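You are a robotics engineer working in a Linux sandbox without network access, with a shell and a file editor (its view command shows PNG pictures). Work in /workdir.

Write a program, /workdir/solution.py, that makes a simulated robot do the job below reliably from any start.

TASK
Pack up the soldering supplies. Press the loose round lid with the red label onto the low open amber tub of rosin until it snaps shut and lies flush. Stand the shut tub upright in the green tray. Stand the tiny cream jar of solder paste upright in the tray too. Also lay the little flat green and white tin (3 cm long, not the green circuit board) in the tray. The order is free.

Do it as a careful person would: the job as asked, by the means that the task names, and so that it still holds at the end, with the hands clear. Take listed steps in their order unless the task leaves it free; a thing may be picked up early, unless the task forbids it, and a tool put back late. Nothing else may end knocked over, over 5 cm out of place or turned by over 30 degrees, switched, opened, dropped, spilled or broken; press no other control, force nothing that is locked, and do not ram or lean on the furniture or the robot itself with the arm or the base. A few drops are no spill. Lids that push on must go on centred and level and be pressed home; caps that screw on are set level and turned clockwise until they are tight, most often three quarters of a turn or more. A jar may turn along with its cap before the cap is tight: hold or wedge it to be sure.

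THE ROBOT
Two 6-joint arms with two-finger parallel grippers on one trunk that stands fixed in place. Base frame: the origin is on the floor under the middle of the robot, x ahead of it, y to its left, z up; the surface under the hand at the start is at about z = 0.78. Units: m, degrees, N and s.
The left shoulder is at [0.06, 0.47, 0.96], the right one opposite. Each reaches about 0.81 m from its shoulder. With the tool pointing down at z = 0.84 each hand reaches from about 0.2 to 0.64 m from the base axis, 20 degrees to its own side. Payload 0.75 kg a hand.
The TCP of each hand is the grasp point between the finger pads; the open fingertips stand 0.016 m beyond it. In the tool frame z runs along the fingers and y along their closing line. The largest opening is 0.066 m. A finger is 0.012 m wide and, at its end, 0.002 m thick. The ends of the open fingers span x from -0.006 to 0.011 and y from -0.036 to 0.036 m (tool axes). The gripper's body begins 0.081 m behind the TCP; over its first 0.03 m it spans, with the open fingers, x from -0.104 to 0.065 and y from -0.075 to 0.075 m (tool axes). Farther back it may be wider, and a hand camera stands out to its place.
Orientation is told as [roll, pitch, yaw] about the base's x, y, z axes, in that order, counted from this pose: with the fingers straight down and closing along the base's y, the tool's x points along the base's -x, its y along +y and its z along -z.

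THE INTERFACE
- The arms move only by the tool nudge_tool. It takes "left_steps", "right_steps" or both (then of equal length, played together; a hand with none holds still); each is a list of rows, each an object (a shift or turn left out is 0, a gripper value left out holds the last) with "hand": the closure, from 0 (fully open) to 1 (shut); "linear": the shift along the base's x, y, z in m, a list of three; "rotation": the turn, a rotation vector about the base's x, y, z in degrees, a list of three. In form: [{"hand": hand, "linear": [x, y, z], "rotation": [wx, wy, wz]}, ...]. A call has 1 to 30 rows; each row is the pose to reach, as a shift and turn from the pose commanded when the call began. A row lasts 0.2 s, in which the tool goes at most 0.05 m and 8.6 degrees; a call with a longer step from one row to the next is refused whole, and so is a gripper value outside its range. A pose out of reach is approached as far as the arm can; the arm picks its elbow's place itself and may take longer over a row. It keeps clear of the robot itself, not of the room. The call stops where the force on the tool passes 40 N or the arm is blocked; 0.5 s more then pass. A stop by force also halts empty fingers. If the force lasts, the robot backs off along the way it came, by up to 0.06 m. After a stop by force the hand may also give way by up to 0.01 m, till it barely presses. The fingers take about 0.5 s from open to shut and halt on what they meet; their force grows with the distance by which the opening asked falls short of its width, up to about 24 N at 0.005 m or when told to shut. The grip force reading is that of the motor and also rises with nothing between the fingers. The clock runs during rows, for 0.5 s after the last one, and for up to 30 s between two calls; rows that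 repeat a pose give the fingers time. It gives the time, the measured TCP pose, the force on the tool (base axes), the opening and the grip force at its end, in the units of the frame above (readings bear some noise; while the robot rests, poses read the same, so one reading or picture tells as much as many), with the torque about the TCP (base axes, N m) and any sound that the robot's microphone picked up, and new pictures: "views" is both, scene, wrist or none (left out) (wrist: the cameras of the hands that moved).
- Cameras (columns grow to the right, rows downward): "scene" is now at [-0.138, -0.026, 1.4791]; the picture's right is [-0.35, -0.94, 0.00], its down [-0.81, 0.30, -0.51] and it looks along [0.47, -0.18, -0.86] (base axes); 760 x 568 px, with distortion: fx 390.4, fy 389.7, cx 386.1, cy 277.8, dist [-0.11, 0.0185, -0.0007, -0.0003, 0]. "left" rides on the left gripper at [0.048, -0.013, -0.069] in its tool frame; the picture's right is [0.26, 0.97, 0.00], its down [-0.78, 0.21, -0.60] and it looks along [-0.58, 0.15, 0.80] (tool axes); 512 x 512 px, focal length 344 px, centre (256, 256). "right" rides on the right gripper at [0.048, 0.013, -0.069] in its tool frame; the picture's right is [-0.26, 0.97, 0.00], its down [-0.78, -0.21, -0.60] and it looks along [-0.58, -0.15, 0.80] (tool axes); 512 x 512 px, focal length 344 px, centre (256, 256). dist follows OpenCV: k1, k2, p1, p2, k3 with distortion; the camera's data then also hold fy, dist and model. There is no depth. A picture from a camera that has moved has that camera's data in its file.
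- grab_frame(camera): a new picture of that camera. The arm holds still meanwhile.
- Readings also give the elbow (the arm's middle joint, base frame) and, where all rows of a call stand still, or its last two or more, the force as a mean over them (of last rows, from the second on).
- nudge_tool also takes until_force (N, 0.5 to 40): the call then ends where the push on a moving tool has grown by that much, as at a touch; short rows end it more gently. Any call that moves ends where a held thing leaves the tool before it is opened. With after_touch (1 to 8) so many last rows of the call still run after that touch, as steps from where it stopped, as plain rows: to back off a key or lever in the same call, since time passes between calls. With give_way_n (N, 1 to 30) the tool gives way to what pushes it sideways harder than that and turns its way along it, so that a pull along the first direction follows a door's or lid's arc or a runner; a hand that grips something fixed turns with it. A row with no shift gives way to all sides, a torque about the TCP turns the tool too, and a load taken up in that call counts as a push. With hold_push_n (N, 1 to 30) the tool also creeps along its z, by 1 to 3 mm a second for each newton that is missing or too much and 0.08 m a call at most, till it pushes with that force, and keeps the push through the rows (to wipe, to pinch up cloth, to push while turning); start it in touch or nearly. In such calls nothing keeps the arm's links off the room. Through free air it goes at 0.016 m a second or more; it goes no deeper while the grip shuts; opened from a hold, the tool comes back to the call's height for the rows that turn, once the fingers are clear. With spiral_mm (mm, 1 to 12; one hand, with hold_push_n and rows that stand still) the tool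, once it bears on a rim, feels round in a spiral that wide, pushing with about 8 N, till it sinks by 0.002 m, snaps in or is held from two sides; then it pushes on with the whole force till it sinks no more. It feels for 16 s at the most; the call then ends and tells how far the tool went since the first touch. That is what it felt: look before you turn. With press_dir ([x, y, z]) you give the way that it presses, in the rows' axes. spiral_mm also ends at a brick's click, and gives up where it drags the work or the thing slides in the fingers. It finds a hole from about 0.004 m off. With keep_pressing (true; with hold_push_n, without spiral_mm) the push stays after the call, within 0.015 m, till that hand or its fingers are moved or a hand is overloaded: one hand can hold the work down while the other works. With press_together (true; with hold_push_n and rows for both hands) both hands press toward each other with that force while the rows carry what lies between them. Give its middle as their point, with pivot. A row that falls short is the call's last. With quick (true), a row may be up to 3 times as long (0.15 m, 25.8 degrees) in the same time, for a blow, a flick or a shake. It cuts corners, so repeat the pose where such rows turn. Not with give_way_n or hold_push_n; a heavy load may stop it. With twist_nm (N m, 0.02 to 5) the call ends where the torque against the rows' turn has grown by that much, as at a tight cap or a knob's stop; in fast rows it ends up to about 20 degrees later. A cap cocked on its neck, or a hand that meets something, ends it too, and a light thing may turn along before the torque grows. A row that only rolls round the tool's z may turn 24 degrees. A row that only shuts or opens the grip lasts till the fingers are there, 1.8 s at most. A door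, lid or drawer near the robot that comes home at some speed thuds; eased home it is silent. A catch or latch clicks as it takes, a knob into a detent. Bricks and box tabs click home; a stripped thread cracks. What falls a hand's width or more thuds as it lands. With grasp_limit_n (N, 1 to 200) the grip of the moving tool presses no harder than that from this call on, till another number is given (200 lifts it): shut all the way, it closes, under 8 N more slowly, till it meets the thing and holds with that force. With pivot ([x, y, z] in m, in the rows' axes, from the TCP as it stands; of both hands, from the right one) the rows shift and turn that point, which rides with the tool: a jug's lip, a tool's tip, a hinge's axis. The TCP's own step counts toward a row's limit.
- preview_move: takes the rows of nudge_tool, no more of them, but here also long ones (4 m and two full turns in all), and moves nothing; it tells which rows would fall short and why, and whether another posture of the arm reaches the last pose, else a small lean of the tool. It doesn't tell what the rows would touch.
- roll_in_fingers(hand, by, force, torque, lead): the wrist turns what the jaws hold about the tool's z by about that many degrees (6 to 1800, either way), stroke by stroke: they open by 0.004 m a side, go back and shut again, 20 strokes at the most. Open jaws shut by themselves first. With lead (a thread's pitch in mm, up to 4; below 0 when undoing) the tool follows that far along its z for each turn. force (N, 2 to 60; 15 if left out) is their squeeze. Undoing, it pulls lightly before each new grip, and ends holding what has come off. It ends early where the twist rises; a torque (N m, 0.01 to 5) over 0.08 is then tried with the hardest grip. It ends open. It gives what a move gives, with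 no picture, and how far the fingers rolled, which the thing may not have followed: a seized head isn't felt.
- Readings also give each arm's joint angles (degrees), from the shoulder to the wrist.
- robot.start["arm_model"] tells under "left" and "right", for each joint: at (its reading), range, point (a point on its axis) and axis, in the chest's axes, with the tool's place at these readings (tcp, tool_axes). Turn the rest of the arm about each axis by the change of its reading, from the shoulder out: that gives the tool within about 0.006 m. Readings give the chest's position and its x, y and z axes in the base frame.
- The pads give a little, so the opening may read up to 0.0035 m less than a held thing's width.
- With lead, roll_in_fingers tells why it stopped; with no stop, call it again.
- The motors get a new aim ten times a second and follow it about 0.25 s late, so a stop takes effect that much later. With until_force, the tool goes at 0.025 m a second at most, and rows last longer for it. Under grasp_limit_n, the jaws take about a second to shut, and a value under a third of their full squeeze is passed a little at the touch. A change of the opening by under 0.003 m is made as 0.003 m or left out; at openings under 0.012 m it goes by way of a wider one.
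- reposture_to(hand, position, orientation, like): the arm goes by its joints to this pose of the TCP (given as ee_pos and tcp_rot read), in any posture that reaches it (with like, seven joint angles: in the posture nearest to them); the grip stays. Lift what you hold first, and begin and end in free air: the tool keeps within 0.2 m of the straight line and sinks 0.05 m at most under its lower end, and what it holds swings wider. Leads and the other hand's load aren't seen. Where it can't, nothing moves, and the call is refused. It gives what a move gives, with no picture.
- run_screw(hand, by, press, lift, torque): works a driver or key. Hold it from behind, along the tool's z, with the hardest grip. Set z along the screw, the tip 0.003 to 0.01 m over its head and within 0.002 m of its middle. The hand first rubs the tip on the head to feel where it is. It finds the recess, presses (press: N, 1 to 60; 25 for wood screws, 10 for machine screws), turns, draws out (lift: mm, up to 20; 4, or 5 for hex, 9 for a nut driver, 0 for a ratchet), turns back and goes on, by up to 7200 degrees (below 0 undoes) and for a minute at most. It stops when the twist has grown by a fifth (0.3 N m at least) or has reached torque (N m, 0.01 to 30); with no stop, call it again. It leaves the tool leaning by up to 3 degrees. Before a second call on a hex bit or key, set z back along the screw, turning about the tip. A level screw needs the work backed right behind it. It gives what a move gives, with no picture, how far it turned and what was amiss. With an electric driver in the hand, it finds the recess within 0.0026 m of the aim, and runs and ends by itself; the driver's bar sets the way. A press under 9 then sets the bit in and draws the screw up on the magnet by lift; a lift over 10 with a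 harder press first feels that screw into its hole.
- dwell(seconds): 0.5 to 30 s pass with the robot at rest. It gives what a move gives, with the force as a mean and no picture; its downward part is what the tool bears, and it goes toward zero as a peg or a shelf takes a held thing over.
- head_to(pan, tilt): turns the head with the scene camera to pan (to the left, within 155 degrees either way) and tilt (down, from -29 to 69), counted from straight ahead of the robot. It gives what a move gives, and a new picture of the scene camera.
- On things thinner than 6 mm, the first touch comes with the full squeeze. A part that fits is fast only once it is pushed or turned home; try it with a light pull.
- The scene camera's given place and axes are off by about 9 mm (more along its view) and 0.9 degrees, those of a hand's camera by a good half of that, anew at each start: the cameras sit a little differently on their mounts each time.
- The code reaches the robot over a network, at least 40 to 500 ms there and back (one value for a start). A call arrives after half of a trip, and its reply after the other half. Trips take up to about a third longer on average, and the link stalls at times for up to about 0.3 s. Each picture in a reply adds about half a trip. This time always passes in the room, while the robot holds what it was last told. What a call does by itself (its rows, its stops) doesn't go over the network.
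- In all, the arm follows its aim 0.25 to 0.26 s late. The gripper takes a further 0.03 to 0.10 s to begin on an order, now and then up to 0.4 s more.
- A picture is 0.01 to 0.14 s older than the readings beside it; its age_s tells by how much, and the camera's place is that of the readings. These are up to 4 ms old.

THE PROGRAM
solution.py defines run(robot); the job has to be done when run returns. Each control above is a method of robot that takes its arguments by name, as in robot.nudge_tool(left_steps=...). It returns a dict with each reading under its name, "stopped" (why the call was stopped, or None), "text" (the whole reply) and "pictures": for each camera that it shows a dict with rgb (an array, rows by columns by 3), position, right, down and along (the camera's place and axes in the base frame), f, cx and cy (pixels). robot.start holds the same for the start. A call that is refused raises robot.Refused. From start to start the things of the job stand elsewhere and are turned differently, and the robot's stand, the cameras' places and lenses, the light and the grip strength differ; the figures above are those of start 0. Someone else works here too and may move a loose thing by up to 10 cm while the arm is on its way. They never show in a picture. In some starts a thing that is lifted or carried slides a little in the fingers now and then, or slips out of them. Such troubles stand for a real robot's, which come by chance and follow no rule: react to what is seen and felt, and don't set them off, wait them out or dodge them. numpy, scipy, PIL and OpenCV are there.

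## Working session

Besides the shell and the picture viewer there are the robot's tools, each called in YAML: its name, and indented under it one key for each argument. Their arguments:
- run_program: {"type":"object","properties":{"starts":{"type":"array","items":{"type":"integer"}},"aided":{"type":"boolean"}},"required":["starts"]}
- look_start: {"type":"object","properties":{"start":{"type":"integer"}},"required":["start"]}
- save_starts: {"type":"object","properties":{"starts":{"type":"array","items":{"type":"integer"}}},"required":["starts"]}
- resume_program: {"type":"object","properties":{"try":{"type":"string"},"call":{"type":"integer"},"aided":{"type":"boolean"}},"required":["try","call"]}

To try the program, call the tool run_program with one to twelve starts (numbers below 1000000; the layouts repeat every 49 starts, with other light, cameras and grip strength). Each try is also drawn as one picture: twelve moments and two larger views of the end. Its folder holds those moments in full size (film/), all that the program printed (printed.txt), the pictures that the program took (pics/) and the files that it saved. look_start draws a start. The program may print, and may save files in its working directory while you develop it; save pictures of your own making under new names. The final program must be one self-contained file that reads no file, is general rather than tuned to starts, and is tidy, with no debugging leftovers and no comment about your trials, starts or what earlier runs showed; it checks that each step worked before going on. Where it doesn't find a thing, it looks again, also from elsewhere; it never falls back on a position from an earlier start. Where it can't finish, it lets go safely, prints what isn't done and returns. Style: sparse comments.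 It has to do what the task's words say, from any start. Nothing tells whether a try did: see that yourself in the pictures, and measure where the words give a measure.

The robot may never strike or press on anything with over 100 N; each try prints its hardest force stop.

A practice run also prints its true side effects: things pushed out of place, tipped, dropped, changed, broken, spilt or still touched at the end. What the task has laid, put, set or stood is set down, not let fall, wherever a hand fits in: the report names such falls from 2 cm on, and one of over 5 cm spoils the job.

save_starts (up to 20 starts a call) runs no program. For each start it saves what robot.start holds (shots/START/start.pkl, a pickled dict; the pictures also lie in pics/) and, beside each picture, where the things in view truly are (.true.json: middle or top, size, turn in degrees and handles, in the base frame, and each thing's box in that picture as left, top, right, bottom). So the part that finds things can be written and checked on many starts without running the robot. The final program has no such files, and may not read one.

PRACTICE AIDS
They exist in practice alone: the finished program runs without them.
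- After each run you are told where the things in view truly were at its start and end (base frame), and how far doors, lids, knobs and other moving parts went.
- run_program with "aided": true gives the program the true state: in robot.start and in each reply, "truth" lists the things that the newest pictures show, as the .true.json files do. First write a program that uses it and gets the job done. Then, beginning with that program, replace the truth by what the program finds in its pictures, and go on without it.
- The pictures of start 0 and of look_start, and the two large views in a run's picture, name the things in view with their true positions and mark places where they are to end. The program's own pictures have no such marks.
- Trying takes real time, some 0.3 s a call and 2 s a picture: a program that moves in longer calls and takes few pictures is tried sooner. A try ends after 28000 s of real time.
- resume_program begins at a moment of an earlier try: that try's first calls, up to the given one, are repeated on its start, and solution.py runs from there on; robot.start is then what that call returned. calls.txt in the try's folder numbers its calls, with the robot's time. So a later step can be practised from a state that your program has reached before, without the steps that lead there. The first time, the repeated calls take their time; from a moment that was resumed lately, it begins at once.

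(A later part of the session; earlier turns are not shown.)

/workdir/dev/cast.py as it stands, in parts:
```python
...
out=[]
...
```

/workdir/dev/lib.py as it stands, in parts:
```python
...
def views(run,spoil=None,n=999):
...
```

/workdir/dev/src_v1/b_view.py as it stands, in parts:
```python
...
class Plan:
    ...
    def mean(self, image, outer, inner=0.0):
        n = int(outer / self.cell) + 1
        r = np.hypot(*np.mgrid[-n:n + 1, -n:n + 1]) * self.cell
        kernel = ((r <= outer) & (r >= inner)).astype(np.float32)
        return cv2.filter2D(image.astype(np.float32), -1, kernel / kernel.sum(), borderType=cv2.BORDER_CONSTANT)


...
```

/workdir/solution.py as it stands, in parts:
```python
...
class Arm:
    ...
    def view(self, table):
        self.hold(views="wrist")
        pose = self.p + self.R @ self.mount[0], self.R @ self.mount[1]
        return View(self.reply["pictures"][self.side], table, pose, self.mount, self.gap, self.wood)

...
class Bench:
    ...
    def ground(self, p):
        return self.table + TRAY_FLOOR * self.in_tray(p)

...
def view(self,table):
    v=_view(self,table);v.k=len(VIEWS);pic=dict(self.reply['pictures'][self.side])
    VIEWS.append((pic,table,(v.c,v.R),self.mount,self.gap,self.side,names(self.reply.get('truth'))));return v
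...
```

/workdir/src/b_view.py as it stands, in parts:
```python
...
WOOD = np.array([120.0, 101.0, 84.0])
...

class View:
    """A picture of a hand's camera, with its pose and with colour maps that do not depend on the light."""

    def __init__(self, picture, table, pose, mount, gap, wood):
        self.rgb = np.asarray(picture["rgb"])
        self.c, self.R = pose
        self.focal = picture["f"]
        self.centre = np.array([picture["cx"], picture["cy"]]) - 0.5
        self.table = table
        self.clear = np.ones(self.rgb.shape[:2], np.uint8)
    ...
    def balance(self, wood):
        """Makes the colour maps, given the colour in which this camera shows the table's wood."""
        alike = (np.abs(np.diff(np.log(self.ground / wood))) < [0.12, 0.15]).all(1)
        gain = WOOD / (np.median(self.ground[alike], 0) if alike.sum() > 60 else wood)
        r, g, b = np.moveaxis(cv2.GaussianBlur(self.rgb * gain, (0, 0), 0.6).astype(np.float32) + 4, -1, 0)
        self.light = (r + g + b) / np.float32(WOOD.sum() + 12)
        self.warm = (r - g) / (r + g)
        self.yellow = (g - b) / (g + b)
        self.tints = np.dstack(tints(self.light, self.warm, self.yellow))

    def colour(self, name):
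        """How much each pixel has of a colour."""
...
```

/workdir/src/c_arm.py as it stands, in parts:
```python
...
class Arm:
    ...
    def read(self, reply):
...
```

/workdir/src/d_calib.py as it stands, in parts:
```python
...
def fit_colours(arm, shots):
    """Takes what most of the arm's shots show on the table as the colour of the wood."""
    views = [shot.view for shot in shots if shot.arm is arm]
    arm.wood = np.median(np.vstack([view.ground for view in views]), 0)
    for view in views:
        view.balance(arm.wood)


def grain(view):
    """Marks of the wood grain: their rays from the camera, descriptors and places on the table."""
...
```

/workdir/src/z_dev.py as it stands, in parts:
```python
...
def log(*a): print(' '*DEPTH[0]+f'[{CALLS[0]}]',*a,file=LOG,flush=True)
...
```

```bash
cd /workdir && cat src/f_bench.py src/g_job.py
```

```text
# Poses to look from, for the left arm: x, y, height; turn from straight out, tilt and bank in degrees.
SURVEY = [(0.26, 0.15, 0.22, 50, -5, 0), (0.36, 0.17, 0.16, -35, 0, 0), (0.42, 0.13, 0.13, 5, 25, 0),
          (0.33, 0.05, 0.17, 30, 10, 15), (0.30, 0.12, 0.12, 0, -10, -12), (0.24, 0.10, 0.2, -15, 0, 0),
          (0.33, 0.24, 0.14, 20, -10, 0)]
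OVERVIEW = [(0.36, 0.28, 0.24, -10, -15, 0), (0.40, 0.14, 0.2, 10, -10, 0), (0.25, 0.11, 0.2, 10, -10, 0)]


class Bench:
    """Knows where the things are, and looks for them."""

    def __init__(self, robot):
        self.arms = [Arm(robot, side) for side in ("left", "right")]
        self.table, self.table_top = 0.78, None
        self.names = ["jar", "tin", "lid", "tub"]
        self.things = {}
        self.tray_yaw = None
        self.overview, self.vacated = [], []

    def nearest(self, xy):
        return min(self.arms, key=lambda arm: arm.distance(xy))

    def park(self, arm):
        p = np.array([0.33, arm.sign * 0.42, self.table + 0.22])
        if np.linalg.norm(arm.p - p) > 0.03:
            arm.rise(self.table + 0.09)
            arm.move(p, facing(arm.outward(p)))

    def use(self, arm):
        self.park(self.arms[arm is self.arms[0]])
        arm.rise(self.table + 0.08)

    def tour(self, poses, shift=0.0):
        shots = []
        for arm in self.arms:
            self.use(arm)
            for x, y, height, yaw, tilt, bank in poses:
                p = np.array([x + shift, arm.sign * (y + shift), self.table + height])
                arm.move(p, facing(arm.outward(p) + arm.sign * yaw * DEG, tilt * DEG, arm.sign * bank * DEG))
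                view = arm.view(self.table)
                shots.append(Shot(arm, arm.q, view))
        return shots

    def calibrate(self):
        shots = []
        for shift in (0.0, 0.03, 0.06):
            shots += self.tour(SURVEY, shift)
            for arm in self.arms:
                fit_colours(arm, shots)
            places = fit_arms(self.arms, shots, self.table)
            if places is not None:
                self.table = places[0, 2]
                self.table_top = cv2.convexHull(places[:, :2].astype(np.float32))
                return
        raise Trouble("the hands' cameras do not show enough of the table")

    def from_tray(self, p):
        return self.things["tray"].outside(p) if "tray" in self.things else np.inf

    def in_tray(self, p):
        return self.from_tray(p) < -0.008

    def ground(self, p):
        return self.table + TRAY_FLOOR * self.in_tray(p)

    def upright(self, name, p, yaw=0.0):
        return Thing(name, at(p, self.table if name == "tray" else self.ground(p)), turn(UP * yaw))

    def measure(self, guess, views):
        """Measures a thing near a guess; it stands level unless the views clearly show otherwise."""
        edge = guess.kind.edge @ guess.R.T + guess.p
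        views = [view for view in views if view.sees(edge).mean() > 0.3]
        views = sorted(views, key=lambda view: -view.sharpness(guess.p) * view.sees(edge).mean() ** 6)[:3]
        for view in views:
            thing, agree = self.upright(guess.name, guess.p, guess.yaw).measured([view])
            jointly = thing.measured(views)[1]
            if jointly < 0.8 and guess.name != "tray":
                starts = [guess, thing, thing.measured([view], free=True)[0]]
                fits = [start.measured(views, free=True)[0].measured(views, free=True) for start in starts]
                other, better = max(fits, key=lambda fit: min(fit[1], 0.9))
                if better > jointly + 0.2 and (abs(other.p[2] - thing.p[2]) > 0.003 or other.lean > 10 * DEG):
                    thing, agree = other.measured([view])
            if agree > 0.65:
                return thing
        return None

    def find(self, name, views, centre, half):
        """Searches a square of the table for a thing."""
        inside = name != "tray" and half < 0.2 and self.in_tray(centre)
        centre = at(centre, self.table + TRAY_FLOOR * inside)
        for likeness, p, yaw in KINDS[name].candidates(views, centre, half, TRAY_GREEN if inside else BARE):
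            if likeness < (0.6 if name == "jar" else 0.45):
                break
            thing = self.measure(self.upright(name, p, yaw), views)
            if thing:
                return thing
        return None

    def note(self, thing):
        if thing.name == "tray":
            way = self.nearest(thing.p).outward(thing.p) if self.tray_yaw is None else self.tray_yaw
            self.tray_yaw = way + wrap(thing.yaw - way, np.pi)
            thing = Thing("tray", thing.p, turn(UP * self.tray_yaw))
        self.things[thing.name] = thing
        return thing

    def look_at(self, arm, name):
        views, known = [arm.view(self.table)], self.things[name]
        thing = self.measure(known, views) or self.find(name, views, known.p, 0.12)
        if not thing:
            raise Trouble(f"the {name} is not where it was")
        return self.note(thing)

    def views_of(self, arm, p, distance):
        """Two views of a place from above, from either side."""
        self.use(arm)
        views = []
        for yaw in (-0.5, 0.5):
            R = facing(arm.outward(p) + yaw, max(0.0, arm.distance(p) - 0.52) / (distance + 0.16) - 8 * DEG)
            arm.move(at(p, self.table) - R @ [-0.35 * distance, 0, distance], R)
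            views.append(arm.view(self.table))
        return views

    def look_in_tray(self):
        """Measures the tray and what is in it anew."""
        tray = self.things["tray"]
        views = self.views_of(self.nearest(tray.p), tray.p, 0.165)
        self.things = {name: thing for name, thing in self.things.items()
                       if name == "tray" or not self.in_tray(thing.p)}
        tray = self.note(self.find("tray", views, tray.p, 0.19) or tray)
        for name in self.missing():
            thing = self.find(name, views, tray.p, 0.12)
            if thing:
                self.note(thing)

    def missing(self):
        return [name for name in ["tray"] + self.names if name not in self.things]

    def look_over(self):
        """Finds all things anew, from more places where one is missing."""
        self.things, self.vacated = {}, []
        for poses in (OVERVIEW, SURVEY):
            self.overview = [shot.view for shot in self.tour(poses)]
            for name in self.missing():
                thing = self.find(name, self.overview, np.array([0.42, -0.04]), 0.34)
                if thing:
                    self.note(thing)
            if "tray" in self.things and (self.missing() or any(self.in_tray(self.things[n].p) for n in self.names)):
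                self.look_in_tray()
            if not self.missing():
                return

    def place_of(self, name):
        if name not in self.things:
            raise Trouble(f"the {name} is not in sight")
        return self.things[name].p


GRIP_HEIGHT = {"lid": 0.0015, "tin": 0.001, "tub": 0.006, "shut tub": 0.008, "jar": 0.012}
SLOTS = {"jar": -0.063, "tin": -0.018, "shut tub": 0.046}
# The lid's way onto the rim, near edge first: ahead and up in mm, tilt in degrees.
HOOK = np.array([[-6, 3.5, 12], [-2.5, 2.2, 12], [2, 1.8, 12], [3, -1.2, 6], [4.5, -5.5, 0]])
HAND_BODY = np.array([[x, y, z] for x, z, half in ((0.04, -0.052, 0.035), (0.065, -0.081, 0.075))
                      for y in np.linspace(-half, half, 7)])


def hand_points(gap):
    heights = (0.0, 0.008, 0.016, 0.024, 0.034, 0.046)
    corners = np.vstack([finger_shape(sign, gap, 0.0, heights) for sign in (-1, 1)]).reshape(-1, 2, 2, 3)
    return np.vstack([corners.reshape(-1, 3), corners.mean(1).reshape(-1, 3), HAND_BODY])


class Job(Bench):
    """Moves the things."""

    def __init__(self, robot):
        super().__init__(robot)
        self.tried = collections.defaultdict(list)

    def room(self, points, name, p):
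        """How far the points stay from all things but the named one, which stands at p."""
        gaps = [1.0]
        for thing in self.things.values():
            if thing.name != name:
                outside = thing.outside(points)
                if thing.name == "tray" and self.in_tray(p):
                    outside = -outside - TRAY_WALL
                gaps.append(np.maximum(outside, points[:, 2] - thing.top).min())
        return min(gaps)

    def cost(self, arm, p, R, points, name, place):
        askew = abs(wrap(heading_of(R) - arm.outward(p)))
        cramped = max(0, 0.009 - self.room(points @ R.T + p, name, place))
        return 400 * max(0, arm.stretch(p, R) - EASY_REACH) + 3 * askew + 50 * (askew > 2) + 2000 * cramped

    def grasp_for(self, arm, thing):
        """The best pose of the tool to take the thing with, and the opening."""
        options = []
        headings = np.arange(4) * 90 * DEG + thing.yaw
        if thing.kind.round:
            headings = arm.outward(thing.p) + np.arange(-9, 10) * 10 * DEG
        for k, heading in enumerate(headings):
            gap = min(OPEN, thing.kind.body[1 - k % 2] + 0.014)
            drawback = 60 * abs(facing(heading)[:, 1] @ thing.R[:, 2])
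            drawback += sum(8 * (abs(wrap(heading - failed)) < 25 * DEG) for failed in self.tried[thing.name])
            for tilt in np.array([0, 8, 16, 23, 30, 37, 44]) * DEG:
                R = facing(heading, tilt)
                p = self.grip_place(thing, R)
                cost = self.cost(arm, p, R, hand_points(gap), thing.name, thing.p)
                options.append((cost + drawback + 15 * tilt, R, gap))
        return min(options, key=lambda option: option[0])[1:]

    @staticmethod
    def grip_place(thing, R):
        height = GRIP_HEIGHT[thing.name] + 0.0052 * abs(R[2, 0]) - 0.006 * np.sin(thing.lean)
        return thing.p + UP * height - R @ FINGERTIPS

    def over(self, thing, R, height):
        """The tool drawn back along its fingers until their tips are that high over the thing."""
        depth = thing.kind.height - GRIP_HEIGHT[thing.name] + 0.03 * np.sin(thing.lean)
        return self.grip_place(thing, R) + R[:, 2] * (depth + height) / R[2, 2]

    def approach(self, arm, name):
        """Comes down over a thing, following it if it is elsewhere by now; gives the grasp."""
        thing = self.things[name]
        for _ in range(4):
            R, gap = self.grasp_for(arm, thing)
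            arm.move(self.over(thing, R, 0.065), R)
            before, thing = thing, self.look_at(arm, name)
            if dist(before.p, thing.p) < 0.015:
                break
        if thing.lean > DEG or abs(thing.p[2] - self.ground(thing.p)) > 0.001:
            thing = self.note(self.measure(thing, self.views_of(arm, thing.p, 0.11)) or thing)
        R, gap = self.grasp_for(arm, thing)
        self.tried[name].append(heading_of(R))
        arm.set_gap(gap)
        arm.move(self.over(thing, R, 0.04), R)
        arm.go(self.over(thing, R, 0.012), R, step=0.008)
        if dist(thing.p, self.look_at(arm, name).p) > 0.01:
            raise Trouble(f"the {name} has moved")
        return R, gap

    def pick(self, arm, name):
        self.use(arm)
        arm.set_gap(OPEN)
        R, gap = self.approach(arm, name)
        thing = self.things[name]
        across = 0.0004 if gap - thing.kind.body[1] < 0.005 else 0.001
        arm.go(self.over(thing, R, 0.004), R, [0.0012, across, 0.0015], 0.004)
        p, play = self.grip_place(thing, R), 0.0008 if thing.kind.height < 0.01 else 0.0025
        arm.move(p, R, 0.003)
        arm.settle(p, R, [0.0015, 0.002, play], 5)
        if arm.p[2] > p[2] + play + 0.002:
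            raise Trouble(f"a finger has come down on the {name}")
        arm.hold(2, hand=1.0)
        if not -0.006 < arm.gap - thing.kind.body[1] < 0.01:
            self.let_go(arm, gap)
            raise Trouble(f"the fingers have missed the {name}")
        self.tried[name].pop()
        self.vacated.append((thing.p, thing.kind.body[1] / 2 + 0.02))
        arm.carry(Thing(name, thing.p - arm.R[:, 1] * (arm.R[:, 1] @ (thing.p - arm.p)), thing.R))

    def let_go(self, arm, gap):
        arm.load = None
        arm.set_gap(min(OPEN, gap))

    def look_past_load(self, arm):
        """A view with the load blanked out, after measuring how it sits in the fingers."""
        view = arm.view(self.table)
        held = arm.carried()
        seen, agree = held.measured([view], free=True)
        if agree > 0.8 and np.linalg.norm(seen.p - held.p) < 0.012:
            arm.carry(seen)
        view.hide(view.project(arm.carried().hull(0.001)))
        return view

    def ferry(self, arm, p, R):
        """Brings the load over the tool's place p, just clear of all things on the way."""
        held = arm.carried()
        way = np.linspace(held.p, p + R @ arm.load.p, 40)
        tops = [thing.top for thing in self.things.values()
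                if thing.name != held.name and thing.outside(way).min() < held.kind.body[0] / 2 + 0.02]
        lowest = held.hull()[:, 2].min()
        z = arm.p[2] + max(0.0, max(tops + [self.table + 0.006]) + 0.012 - lowest)
        arm.rise(z)
        arm.go(at(p, z), R, step=0.012)

    def place_for(self, arm, spots):
        """The best of the spots (place, drawback) for the load: the tool's pose there and the opening to let go."""
        held = arm.carried()
        level = turn(np.cross(held.R[:, 2], UP) * (held.lean > 4 * DEG)) @ arm.R
        gap = min(OPEN, arm.gap + 0.012)
        points = np.vstack([hand_points(gap), arm.load.hull()[:72:3]])
        options = []
        for angle in np.arange(24) * 15 * DEG:
            R = turn(UP * angle) @ level
            for place, drawback in spots:
                p = place - R @ arm.load.p
                options.append((self.cost(arm, p, R, points, held.name, place) + drawback, p, R, place))
        _, p, R, place = min(options, key=lambda option: option[0])
        if self.room(points @ R.T + p, held.name, place) < -0.001:
            raise Trouble(f"there is no room for the {held.name}")
        return p, R, gap

    def set_down(self, arm, p, R, gap):
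        arm.go(p + 0.006 * UP, R, 0.002, 0.005)
        arm.move(p, R, 0.003)
        arm.settle(p, R, [0.005, 0.005, 0.0015], 2)
        if arm.p[2] > p[2] + 0.008:
            raise Trouble(f"the {arm.load.name} has come down on something")
        held = arm.carried()
        thing = self.note(self.upright(held.name, held.p, held.yaw))
        self.let_go(arm, gap)
        arm.rise(self.over(thing, arm.R, 0.015)[2])
        arm.move(self.over(thing, arm.R, 0.03), arm.R, 0.008)

    def table_spots(self, name):
        """Bare places on the table, with how badly the two arms reach them."""
        plan = Plan((0.35, 0.0), 0.2, 0.002, self.table)
        wood = plan.blend(self.overview, [view.colour("wood") for view in self.overview])[0]
        bare = cv2.GaussianBlur(wood, (0, 0), 3) > 0.5
        for p, radius in self.vacated:
            bare |= np.linalg.norm(plan.points - p, axis=-1) < radius
        space = cv2.distanceTransform(bare.astype(np.uint8), cv2.DIST_L2, 5) * plan.cell
        radius = KINDS[name].body[0] / 2
        spots = []
        for p, free in zip(plan.points[::4, ::4].reshape(-1, 3), space[::4, ::4].ravel() - radius):
            from_edge = cv2.pointPolygonTest(self.table_top, p[:2].tolist(), True) - radius
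            from_tray = self.from_tray(p) - radius
            if free > 0.004 and from_edge > 0.02 and min(from_tray, self.room(p[None], name, p) - radius) > 0.008:
                cramped = max(0, 0.016 - free, 0.024 - from_tray)
                spots.append((p, 300 * max(arm.distance(p) for arm in self.arms) + 1000 * cramped))
        if not spots:
            raise Trouble(f"there is no room on the table for the {name}")
        return sorted(spots, key=lambda spot: spot[1])[:60]

    def hand_over(self, name):
        """Moves a thing to where both arms reach it."""
        arm = self.nearest(self.place_of(name))
        self.pick(arm, name)
        self.put_on_table(arm)

    def put_on_table(self, arm):
        name = arm.load.name
        p, R, gap = self.place_for(arm, self.table_spots(name))
        self.ferry(arm, p, R)
        self.set_down(arm, p, R, gap)
        self.look_at(arm, name)

    def tray_spots(self, name):
        """Places in the tray; the small things keep to one half of it."""
        tray = self.things["tray"]
        along = np.arange(-0.075, 0.061 if name == "shut tub" else -0.005, 0.003)
        return [(tray.p + tray.R @ [x, y, TRAY_FLOOR], 300 * np.hypot(x - SLOTS[name], y))
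                for x in along for y in (-0.022, -0.008, 0.0, 0.008, 0.022)]

    def pack(self, name):
        arm, p = self.nearest(self.place_of("tray")), self.place_of(name)
        if arm.distance(p) > max(0.615, self.nearest(p).distance(p) + 0.01):
            self.hand_over(name)
        self.pick(arm, name)
        p, R, gap = self.place_for(arm, self.tray_spots(name))
        self.ferry(arm, p, R)
        self.set_down(arm, p, R, gap)
        self.look_in_tray()
        if not self.packed(name):
            raise Trouble(f"the {name} does not sit in the tray")

    def lid_pose(self, arm, R, ahead, up, tilt):
        tub = self.things["tub"]
        tilted = turn(-tilt * DEG * R[:, 1]) @ R
        return at(tub.p, tub.top + up / 1000) + ahead / 1000 * np.cross(R[:, 1], UP) - tilted @ arm.load.p, tilted

    def seat_lid(self, arm):
        """Hooks the held lid over the tub's rim and levels it there."""
        R = turn(UP * (arm.outward(self.things["tub"].p) - arm.outward(arm.p))) @ arm.R
        for depth in (0.0012, 0.0006, 0.0, -0.0006):
            if arm.distance(self.things["tub"].p) > 0.578:
                raise Trouble("the tub has slid too far")
            p, R = self.lid_pose(arm, R, 15, 0, 0)
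            self.ferry(arm, p - 0.02 * arm.sign * R[:, 1], R)
            tub, agree = self.things["tub"].measured([self.look_past_load(arm)])
            if agree < 0.65:
                raise Trouble("the tub is not where it was")
            self.note(tub)
            if arm.load.p[2] > FINGERTIPS[2] + 0.005 or arm.load.R[2, 2] > -np.cos(17 * DEG):
                raise Trouble("the lid sits badly in the fingers")
            R = turn(np.cross(R @ arm.load.R[:, 2], UP)) @ R
            arm.move(*self.lid_pose(arm, R, *HOOK[0] + [0, 7, 0]), 0.008)
            arm.go(*self.lid_pose(arm, R, *HOOK[0]), [0.002, 0.0006, 0.001], 0.003)
            for stage in zip(HOOK, HOOK[1:]):
                arm.send(arm.path([self.lid_pose(arm, R, *key) for key in np.linspace(*stage, 6)[1:]]))
            self.look_past_load(arm)
            lid = arm.carried()
            if "snap" in arm.heard or lid.p[2] < tub.top - depth and lid.lean < 3.5 * DEG:
                return
        raise Trouble("the lid does not go onto the tub")

    @staticmethod
    def press(arm, depths):
        """Pushes down harder and harder until the snap is heard; the arm gives by about a millimetre a newton."""
        for depth in depths:
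            if "snap" not in arm.heard:
                shares = (0.2, 0.4, 0.6, 0.8, 1, 1, 1, 0.6, 0.3, 0.1, 0.1)
                arm.send(arm.path([(arm.p - share * depth * UP, arm.R) for share in shares]))

    def press_with_fingertips(self, arm, lid):
        R = facing(heading_of(arm.R))
        p = at(lid.p, lid.top) - R @ FINGERTIPS
        arm.hold(2, hand=1.0)
        arm.go(p + 0.006 * UP, R, 0.0015, 0.005)
        arm.move(p, R, 0.002)
        self.press(arm, (0.014, 0.024, 0.034))
        arm.rise(p[2] + 0.015)
        arm.set_gap(OPEN)

    def shut(self):
        if "tub" not in self.things or dist(self.place_of("lid"), self.place_of("tub")) < 0.058:
            self.hand_over("lid")
            self.look_over()
        tub = self.place_of("tub")
        if max(arm.distance(tub) for arm in self.arms) > 0.565 or self.from_tray(tub) < 0.046:
            self.hand_over("tub")
        arm = self.nearest(self.place_of("lid"))
        self.pick(arm, "lid")
        arm.heard = ""
        self.seat_lid(arm)
        self.press(arm, (0.011, 0.017))
        lid = arm.carried()
        self.let_go(arm, OPEN)
        arm.rise(self.over(lid, arm.R, 0.015)[2])
        if "snap" not in arm.heard:
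            self.press_with_fingertips(arm, lid)
        if "snap" not in arm.heard:
            raise Trouble("the lid has not snapped shut")
        self.names = ["jar", "tin", "shut tub"]
        del self.things["lid"], self.things["tub"]
        self.note(self.upright("shut tub", lid.p))
        self.look_at(arm, "shut tub")

    def packed(self, name):
        thing, tray = self.things.get(name), self.things.get("tray")
        if not thing or not tray:
            return False
        stands = thing.lean < 8 * DEG and abs(thing.p[2] - self.table - TRAY_FLOOR) < 0.004
        slot = tray.p + tray.R @ [SLOTS["shut tub"], 0, 0]
        in_the_way = name != "shut tub" and thing.outside(slot) < 0.034 and not self.packed("shut tub")
        return stands and tray.outside(thing.hull()).max() < 0 and not in_the_way

    def undone(self):
        return [name for name in SLOTS if not self.packed(name)]

    def free_hand(self, arm):
        """Sets down what the hand still holds and lifts it clear."""
        with contextlib.suppress(Trouble):
            if arm.load:
                self.put_on_table(arm)
        with contextlib.suppress(Trouble):
            while arm.load and arm.carried().p[2] > self.table + 0.002:
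                if not arm.go(arm.p - 0.005 * UP, arm.R, [0.005, 0.005, 0.003]):
                    break
        if arm.load:
            self.let_go(arm, arm.gap + 0.012)
        arm.rise(self.table + 0.08)
        arm.set_gap(OPEN)

    def work(self):
        failures, name = collections.Counter(), None
        self.calibrate()
        for _ in range(14):
            try:
                self.look_over()
                lost = self.missing()
                for name in sorted(self.undone(), key=lambda each: (each in lost, failures[each] // 3)):
                    if name not in self.names:
                        self.shut()
                    self.pack(name)
                if not self.undone():
                    return
            except Trouble as trouble:
                print(f"Trying again: {trouble}.")
                failures[name] += 1
                for arm in self.arms:
                    self.free_hand(arm)


def run(robot):
    job = Job(robot)
    try:
        job.work()
    except Trouble as trouble:
        print(f"Giving up: {trouble}.")
    for arm in job.arms:
        with contextlib.suppress(Trouble):
            job.free_hand(arm)
            job.park(arm)
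    if "shut tub" not in job.names:
        print("Not done: the tub is not shut.")
    for name in job.undone():
        print(f"Not done: the {name} is not in the tray.")
```

```bash
cd /workdir && cat src/z_dev.py dev/lib.py dev/sum.sh build.sh dev/mk.sh; ls dev runs | head -100
```

```text
import pickle, time, traceback
np.set_printoptions(precision=1,suppress=True,linewidth=200,sign=' ')
def names(tr):
    th={}
    for t in tr or []:
        n=t['name']
        if n=='lid': n='lid' if t['size'][0]>0.05 else 'jarlid'
        th[{'rosin tub':'tub','solder wick tin':'tin','solder paste jar':'jar','tray for finished repairs':'tray'}.get(n,n)]=t
    return th
LOG=open('trace.txt','w');VIEWS=[];LIMIT=[480];MOVES=[];DEPTH=[0];CALLS=[0]
def log(*a): print(' '*DEPTH[0]+f'[{CALLS[0]}]',*a,file=LOG,flush=True)
def fmt(x):
    if isinstance(x,Thing): return f'<{x.name} {x.p*1000} yaw {x.yaw/DEG:.0f} lean {x.lean/DEG:.1f}>'
    if isinstance(x,Arm): return x.side
    if isinstance(x,View): return f'view{x.k}'
    if isinstance(x,np.ndarray) and x.shape==(3,3): return f'R(h{np.arctan2(-x[1,0],-x[0,0])/DEG:.0f},t{np.arccos(min(1,-x[2,2]))/DEG:.0f})'
    if isinstance(x,np.ndarray): return str(x*1000)
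    if isinstance(x,(tuple,list)): return '('+','.join(fmt(y) for y in x[:6])+')'
    if isinstance(x,float): return f'{x:.4g}'
    return str(x)[:40]
def traced(cls,name,enter=False,args=True):
    f=getattr(cls,name)
    def g(self,*a,**k):
        head=f"{name}({', '.join(fmt(x) for x in a) if args else ''}{k or ''})"
        if enter: log(head)
        DEPTH[0]+=1;c=CALLS[0];q0=getattr(self,'q',None)
        try: r=f(self,*a,**k)
        except Trouble as e: DEPTH[0]-=1;log(head,'TROUBLE',e);raise
        DEPTH[0]-=1
        if cls is Arm:
            if name=='move' and CALLS[0]-c==1: MOVES.append((self.side,q0,self.q,a[0]-self.true.shoulder,self.true.forward(q0)[0]-self.true.shoulder,self.p-a[0],self.true.inverse(a[0],a[1] if len(a)>1 else self.R,self.q)))
            extra=f' err {self.error(a[0],a[1])*1000}' if name in('move','settle') else f' p {self.p*1000} gap {self.gap}'
            log(head,r,f'n={CALLS[0]-c}',extra,'F',np.round(self.reply[self.side+'_ft_force']))
        elif not enter or r is not None: log(head,'->',fmt(r))
        return r
    setattr(cls,name,g)
for n in ('pick','ferry','set_down','hand_over','pack','seat_lid','shut','look_over','look_in_tray','calibrate','free_hand','press_with_fingertips'): traced(Job,n,True)
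for n in ('find','measure','grasp_for'): traced(Job,n)
traced(Job,'place_for',args=False)
for n in ('move','settle','set_gap'): traced(Arm,n)
_send=Arm.send
def send(self,aims,hand=None,**o):
    CALLS[0]+=1
    if CALLS[0]>LIMIT[0]: raise RuntimeError('dev cut-off')
    try: return _send(self,aims,hand,**o)
    finally:
        r=self.reply
        if r['stopped'] or r.get('heard'): log('!!',r['stopped'],r.get('heard'),self.p*1000,self.gap)
        if hand==1: log('grip',self.gap,self.p*1000)
Arm.send=send
_view=Arm.view
def view(self,table):
    v=_view(self,table);v.k=len(VIEWS);pic=dict(self.reply['pictures'][self.side])
    VIEWS.append((pic,table,(v.c,v.R),self.mount,self.gap,self.side,names(self.reply.get('truth'))));return v
Arm.view=view
_cand=Kind.candidates
def cand(self,*a):
    for c in _cand(self,*a): log('cand',fmt(c));yield c
Kind.candidates=cand
_cal=Job.calibrate
def cal(self):
    _cal(self);log('table',self.table,'hull',np.round(self.table_top[:,0]*1000).astype(int).tolist())
Job.calibrate=cal
_lpl=Job.look_past_load
def lpl(self,arm):
    v=_lpl(self,arm);log('load',fmt(arm.load.p),f'lean {np.degrees(np.arccos(-arm.load.R[2,2])):.1f}',fmt(arm.carried()));return v
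Job.look_past_load=lpl
_run=run
def run(robot):
    try: _run(robot)
    except RuntimeError as e: print(e)
    except Exception: print(traceback.format_exc()[-300:])
    finally: pickle.dump(VIEWS[:170],open('views.pkl','wb'));pickle.dump(MOVES,open('moves.pkl','wb'))
import glob,sys,pickle,time,json
for _f in sorted(glob.glob('/workdir/src/[a-y]_*.py')): exec(compile(open(_f).read(),_f,'exec'))
np.set_printoptions(precision=2,suppress=True,linewidth=200,sign=' ')
def truth(s):
    th={}
    for c in ['scene','left','right']:
        for t in json.load(open(f'/workdir/shots/{s}/pics/000_{c}.true.json'))['things']:
            n=t['name']
            if n=='lid': n='lid' if t['size'][0]>0.05 else 'jarlid'
            th[{'rosin tub':'tub','solder wick tin':'tin','solder paste jar':'jar','tray for finished repairs':'tray'}.get(n,n)]=t
    return th
def views(run,spoil=None,n=999):
    out=[]
    for pic,table,pose,mount,gap,side,T in pickle.load(open(glob.glob(f'/workdir/runs/{run}*/views.pkl')[0],'rb'))[:n]:
        v=View(dict(pic,rgb=spoil(pic['rgb'],side)) if spoil else pic,table,pose,mount,gap,WOOD);v.T=T;v.side=side;v.mount=mount;out.append(v)
    for side in('left','right'):
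        wood=np.median(np.vstack([v.ground for v in out[:14] if v.side==side]),0)
        for v in out:
            if v.side==side: v.balance(wood);v.wood=wood
    return out
def show(V,ks,size=400,ncol=3,marks=None):
    ims=[]
    for k in ks:
        im=V[k].rgb.copy()
        for pts in (marks or {}).get(k,[]):
            for x,y in V[k].project(pts): cv2.circle(im,(int(round(x)),int(round(y))),1,(0,255,255),-1)
        im=cv2.resize(im,(size,size),interpolation=cv2.INTER_AREA);cv2.putText(im,str(k),(4,size-6),0,0.6,(255,255,0),2);ims.append(im)
    while len(ims)%ncol: ims.append(ims[0]*0)
    cv2.imwrite('/tmp/a.png',np.vstack([np.hstack(ims[i:i+ncol]) for i in range(0,len(ims),ncol)])[...,::-1])
#!/bin/bash
for d in /workdir/runs/$1*; do echo "== $(basename $d)"; grep -E "TROUBLE|!!|load " $d/trace.txt | awk '!(/TROUBLE/ && p==$1){print} {p=(/TROUBLE/)?$1:""}' | cut -c1-${2:-125} | head -${3:-14}; done
#!/bin/bash
cd /workdir; if [ "$1" = dev ]; then cat src/[a-z]_*.py > solution.py; else cat src/[a-y]_*.py > solution.py; fi; python3 -m py_compile solution.py && rm -rf __pycache__
#!/bin/bash
cd /workdir; cat dev/z_head.py dev/z_tail.py > src/z_dev.py; ./build.sh dev
dev:
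__pycache__
calib_proto.py
cast.py
chk.py
chk2.py
crop.py
dims.py
fing.py
fric.py
fric2.py
fric3.py
good_020.py
jplot.py
kin.py
lib.py
m.png
m2.png
mk.sh
mkdrop.sh
mkseat.sh
mont.py
odd.py
sfm.py
sfm2.py
sfm3.py
show.py
src_v1
stats.py
sum.sh
t1.py
t2.py
t3.py
t4.py
tile.py
tr.sh
z_collect.py
z_drop.py
z_head.py
z_lid.py
z_run1.py
z_seat.py
z_tail.py

runs:
003_start0
004_start0
004_start2
005_start0
006_start0
007_start0
008_start23
008_start6
009_start14
009_start23
009_start29
010_start17
011_start17
012_start66
013_start17
014_start17
015_start24
016_start0
016_start35
016_start6
017_start10
017_start21
017_start39
017_start6
018_start1
018_start31
018_start36
018_start39
019_start36
020_start11
020_start3
020_start5
020_start7
020_start8
020_start9
021_start11
021_start3
022_start11
022_start3
023_start11
023_start3
023_start36
023_start5
024_start11
024_start3
024_start36
024_start5
025_start11
025_start3
025_start36
025_start5
026_start11
026_start3
026_start36
026_start5
```

```bash
cd /workdir && cat dev/cast.py dev/odd.py; cat > /tmp/t.py <<'EOF'
exec(open('/workdir/dev/lib.py').read())
for run in ['029_start20','029_start4','029_start12','029_start13','029_start15','029_start16','029_start18','029_start19']:
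    V=views(run,n=14)
    for side in('left','right'):
        g=np.vstack([v.ground for v in V if v.side==side])
        w=np.median(g,0)
        ch=np.diff(np.log(g))
        c0=np.diff(np.log(w)); c1=np.median(ch,0)
        c=c1.copy();out=[]
        for _ in range(3):
            al=(np.abs(ch-c)<[0.12,0.15]).all(1); c=np.median(ch[al],0); out.append(c.copy())
        print(run,side,w,c0*100,c1*100,np.array(out).ravel()*100,al.mean().round(2), np.median(g[al],0))
EOF
python3 /tmp/t.py
```

```text
exec(open('/workdir/dev/lib.py').read())
import os,warnings
warnings.simplefilter('ignore')
rows=[]
class R: pass
for s in sorted(map(int,os.listdir('shots'))):
    st=pickle.load(open(f'shots/{s}/start.pkl','rb'));r=R();r.start=st
    for k,side in enumerate(('left','right','scene')):
        a=Arm(r,'left' if k==2 else side);pic=st['pictures'][side]
        v=View(pic,0.78,View.stated_pose(pic),a.mount)
        if k==2: v.clear[:]=1
        plan=Plan((0.47,0.05),0.18,0.004,0.78)
        px=plan.of(v,v.rgb)[plan.of(v,v.clear)>0].astype(float)+1
        ch=-np.diff(np.log(px),axis=1)
        if k==2:
            keep=px.mean(1)>np.percentile(px.mean(1),45);px,ch=px[keep],ch[keep]
        if len(px)<1400: continue
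        c=m=np.median(ch,0)
        for _ in range(4): n=(np.abs(ch-c)<[0.1,0.14]).all(1);c=np.median(ch[n],0)
        g=cv2.cvtColor(v.rgb,cv2.COLOR_RGB2GRAY).astype(np.float32)
        noise=np.percentile(cv2.blur(np.abs(cv2.Laplacian(g,-1)),(15,15)),10)
        rows.append((s,k,len(px),n.mean(),*c,np.median(px[n].mean(1)),noise,(v.rgb.max(-1)>=254).mean()))
rows=np.array(rows)
print(len(rows),'n px, share, mode rg gb, level, noise, clipped')
for q in (0,2,10,50,90,98,100): print(q,np.round(np.percentile(rows[:,2:],q,axis=0),3).tolist())
print('sd',rows[:,4:7].std(0))
for k in (4,5,6,7):
    o=np.argsort(rows[:,k]);print(k,[(int(rows[i,0]),'lrs'[int(rows[i,1])],*np.round(rows[i,4:8],2).tolist()) for i in list(o[:4])+list(o[-3:])])
print('RUNS')
out=[]
for f in sorted(glob.glob('runs/02[09]*/views.pkl')+glob.glob('runs/01[678]*/views.pkl')):
    D=pickle.load(open(f,'rb'))[:14];line=f.split('/')[1]
    for side in('left','right'):
        P=[]
        for pic,table,pose,mount,gap,sd,T in D:
            if sd==side:
                v=View(pic,table,pose,mount,gap);P.append(plan.of(v,v.rgb)[plan.of(v,v.clear)>0].astype(float)+1)
        px=np.vstack(P);ch=-np.diff(np.log(px),axis=1);c=np.median(ch,0)
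        each=np.array([np.median(-np.diff(np.log(p),axis=1),0) for p in P if len(p)>50])
        line+=f' | {c[0]:.2f} {c[1]:.2f} {np.median(px.mean(1)):.0f} dev {np.abs(each-c).max(0)} share {(np.abs(ch-c)<[0.1,0.14]).all(1).mean():.2f}'
    print(line)
import cv2,numpy as np,os
rows=[]
for s in sorted(map(int,os.listdir('shots'))):
    F=[]
    for c in('left','right','scene'):
        im=cv2.imread(f'shots/{s}/pics/000_{c}.png')[...,::-1].astype(np.float32)
        g=im.mean(-1);px=im.reshape(-1,3)+2
        r,gg,b=np.log(px).T
        wood=(r-gg>-0.15)&(r-gg<0.45)&(gg-b>-0.2)
        lap=np.abs(cv2.Laplacian(g,-1));noise=np.percentile(cv2.blur(lap,(15,15)),10)
        g1=cv2.GaussianBlur(g,(0,0),0.7);g2=cv2.GaussianBlur(g,(0,0),2.0)
        gm=lambda x:np.percentile(np.hypot(cv2.Sobel(x,-1,1,0),cv2.Sobel(x,-1,0,1)),99.7)
        F.append([np.log(np.percentile(g,75)),np.median(r-gg),np.median(gg-b),np.log(noise/np.sqrt(np.median(g))),np.log(gm(g1)/gm(g2)),np.log(np.percentile(g,3)+3)])
    rows.append((s,np.array(F)))
S=np.array([r[0] for r in rows]);F=np.array([r[1] for r in rows])
Z=(F-np.median(F,0))/(1.48*np.median(np.abs(F-np.median(F,0)),0))
odd=[]
for i,s in enumerate(S):
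    for c in range(3):
        if np.abs(Z[i,c]).max()>3.3: print(s,'lrs'[c],np.round(Z[i,c],1));odd.append((np.abs(Z[i,c]).max(),s,('left','right','scene')[c]))
ims=[]
for _,s,c in sorted(odd,reverse=True)[:24]:
    im=cv2.resize(cv2.imread(f'shots/{s}/pics/000_{c}.png'),(256,256),interpolation=cv2.INTER_AREA);cv2.putText(im,f'{s}{c[0]}',(4,250),0,0.6,(0,255,255),2);ims.append(im)
while len(ims)%6: ims.append(ims[0]*0)
cv2.imwrite('/tmp/a.png',np.vstack([np.hstack(ims[i:i+6]) for i in range(0,len(ims),6)]))
print(len(S))
029_start20 left [ 106.   97.   86.] [ -8.87 -12.04] [ -9.98 -12.08] [-10.18 -12.26 -10.18 -12.26 -10.18 -12.26] 0.82 [ 109.   99.   89.]
029_start20 right [ 83.  95.  94.] [13.5  -1.06] [10.38 -1.03] [ 9.76 -1.26  9.76 -1.26  9.76 -1.26] 0.77 [ 88.  97.  96.]
029_start4 left [ 101.   84.   68.] [-18.43 -21.13] [-18.72 -20.88] [-19.06 -21.2  -19.06 -21.2  -19.06 -21.2 ] 0.84 [ 104.   86.   69.]
029_start4 right [ 102.   88.   70.] [-14.76 -22.88] [-20.29 -21.67] [-20.97 -21.99 -21.01 -21.99 -21.01 -21.99] 0.77 [ 108.   87.   70.]
029_start12 left [ 91.  82.  68.] [-10.41 -18.72] [-11.17 -17.93] [-11.38 -18.07 -11.38 -18.07 -11.38 -18.07] 0.81 [ 93.  83.  70.]
029_start12 right [ 98.  96.  82.] [ -2.06 -15.76] [ -9.35 -15.28] [-10.21 -15.91 -10.24 -15.91 -10.24 -15.91] 0.73 [ 104.   94.   80.]
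029_start13 left [ 117.  100.   81.] [-15.7  -21.07] [-17.13 -19.87] [-17.48 -20.16 -17.48 -20.16 -17.48 -20.16] 0.78 [ 120.  101.   83.]
029_start13 right [ 114.  103.   85.] [-10.15 -19.21] [-17.69 -18.23] [-19.07 -19.11 -19.11 -19.18 -19.11 -19.19] 0.7 [ 125.  103.   85.]
029_start15 left [ 93.  81.  70.] [-13.82 -14.6 ] [-13.82 -14.9 ] [-14.14 -15.15 -14.2  -15.2  -14.2  -15.2 ] 0.78 [ 95.  83.  71.]
029_start15 right [ 103.   93.   78.] [-10.21 -17.59] [-18.09 -17.85] [-18.92 -18.51 -18.92 -18.57 -18.92 -18.57] 0.72 [ 112.   93.   77.]
029_start16 left [ 130.  112.   93.] [-14.9  -18.59] [-16.01 -18.23] [-16.36 -18.53 -16.36 -18.54 -16.36 -18.54] 0.78 [ 133.  113.   94.]
029_start16 right [ 108.  101.   86.] [ -6.7  -16.08] [-12.3  -15.17] [-13.15 -15.72 -13.16 -15.72 -13.16 -15.72] 0.73 [ 115.  101.   86.]
029_start18 left [ 98.  80.  60.] [-20.29 -28.77] [-21.07 -27.51] [-21.36 -27.76 -21.39 -27.76 -21.39 -27.76] 0.81 [ 101.   82.   62.]
029_start18 right [ 106.   97.   72.] [ -8.87 -29.8 ] [-18.23 -26.99] [-19.04 -27.66 -19.05 -27.68 -19.05 -27.68] 0.7 [ 116.   96.   72.]
029_start19 left [ 91.  73.  52.] [-22.04 -33.92] [-22.61 -30.8 ] [-22.96 -31.14 -23.   -31.18 -23.   -31.18] 0.79 [ 93.  74.  54.]
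029_start19 right [ 98.  81.  59.] [-19.05 -31.69] [-23.02 -30.23] [-23.64 -30.8  -23.69 -30.83 -23.69 -30.83] 0.77 [ 102.   81.   59.]
```

```bash
cd /workdir && python3 - <<'EOF'
import re
p='src/b_view.py';s=open(p).read()
s=s.replace('''class View:
''','''def middle_colour(samples, like):
    """The median of the samples that have about the hue of a colour."""
    alike = (np.abs(np.diff(np.log(samples / like))) < [0.12, 0.15]).all(1)
    return np.median(samples[alike], 0) if alike.sum() > 60 else like


class View:
''',1)
s=s.replace('''        alike = (np.abs(np.diff(np.log(self.ground / wood))) < [0.12, 0.15]).all(1)
        gain = WOOD / (np.median(self.ground[alike], 0) if alike.sum() > 60 else wood)
''','''        gain = WOOD / middle_colour(self.ground, wood)
''',1)
open(p,'w').write(s)
p='src/d_calib.py';s=open(p).read()
s=s.replace('''    arm.wood = np.median(np.vstack([view.ground for view in views]), 0)
''','''    ground = np.vstack([view.ground for view in views])
    arm.wood = middle_colour(ground, np.median(ground / ground[:, 1:2], 0) * WOOD[1])
''',1)
open(p,'w').write(s)
p='dev/lib.py';s=open(p).read()
s=s.replace("wood=np.median(np.vstack([v.ground for v in out[:14] if v.side==side]),0)","g=np.vstack([v.ground for v in out[:14] if v.side==side]);wood=middle_colour(g,np.median(g/g[:,1:2],0)*WOOD[1])")
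open(p,'w').write(s)
EOF
cat > /tmp/t.py <<'EOF'
exec(open('/workdir/dev/lib.py').read())
for run in ['029_start20','029_start4','029_start18']:
    V=views(run,n=14)
    print(run,V[0].wood,V[8].wood,[len(grain(v)[0]) for v in V])
EOF
python3 /tmp/t.py; dev/mk.sh; grep -n "middle_colour" solution.py
```

```text
029_start20 [ 109.   99.   89.] [ 88.  97.  96.] [907, 646, 653, 665, 586, 785, 889, 670, 654, 759, 683, 572, 702, 711]
029_start4 [ 104.   86.   69.] [ 108.   87.   70.] [960, 879, 795, 838, 633, 835, 941, 817, 627, 722, 674, 630, 843, 733]
029_start18 [ 101.   82.   62.] [ 116.   95.   72.] [820, 661, 731, 800, 702, 775, 882, 878, 632, 580, 673, 672, 852, 940]
125:def middle_colour(samples, like):
176:        gain = WOOD / middle_colour(self.ground, wood)
460:    arm.wood = middle_colour(ground, np.median(ground / ground[:, 1:2], 0) * WOOD[1])
```

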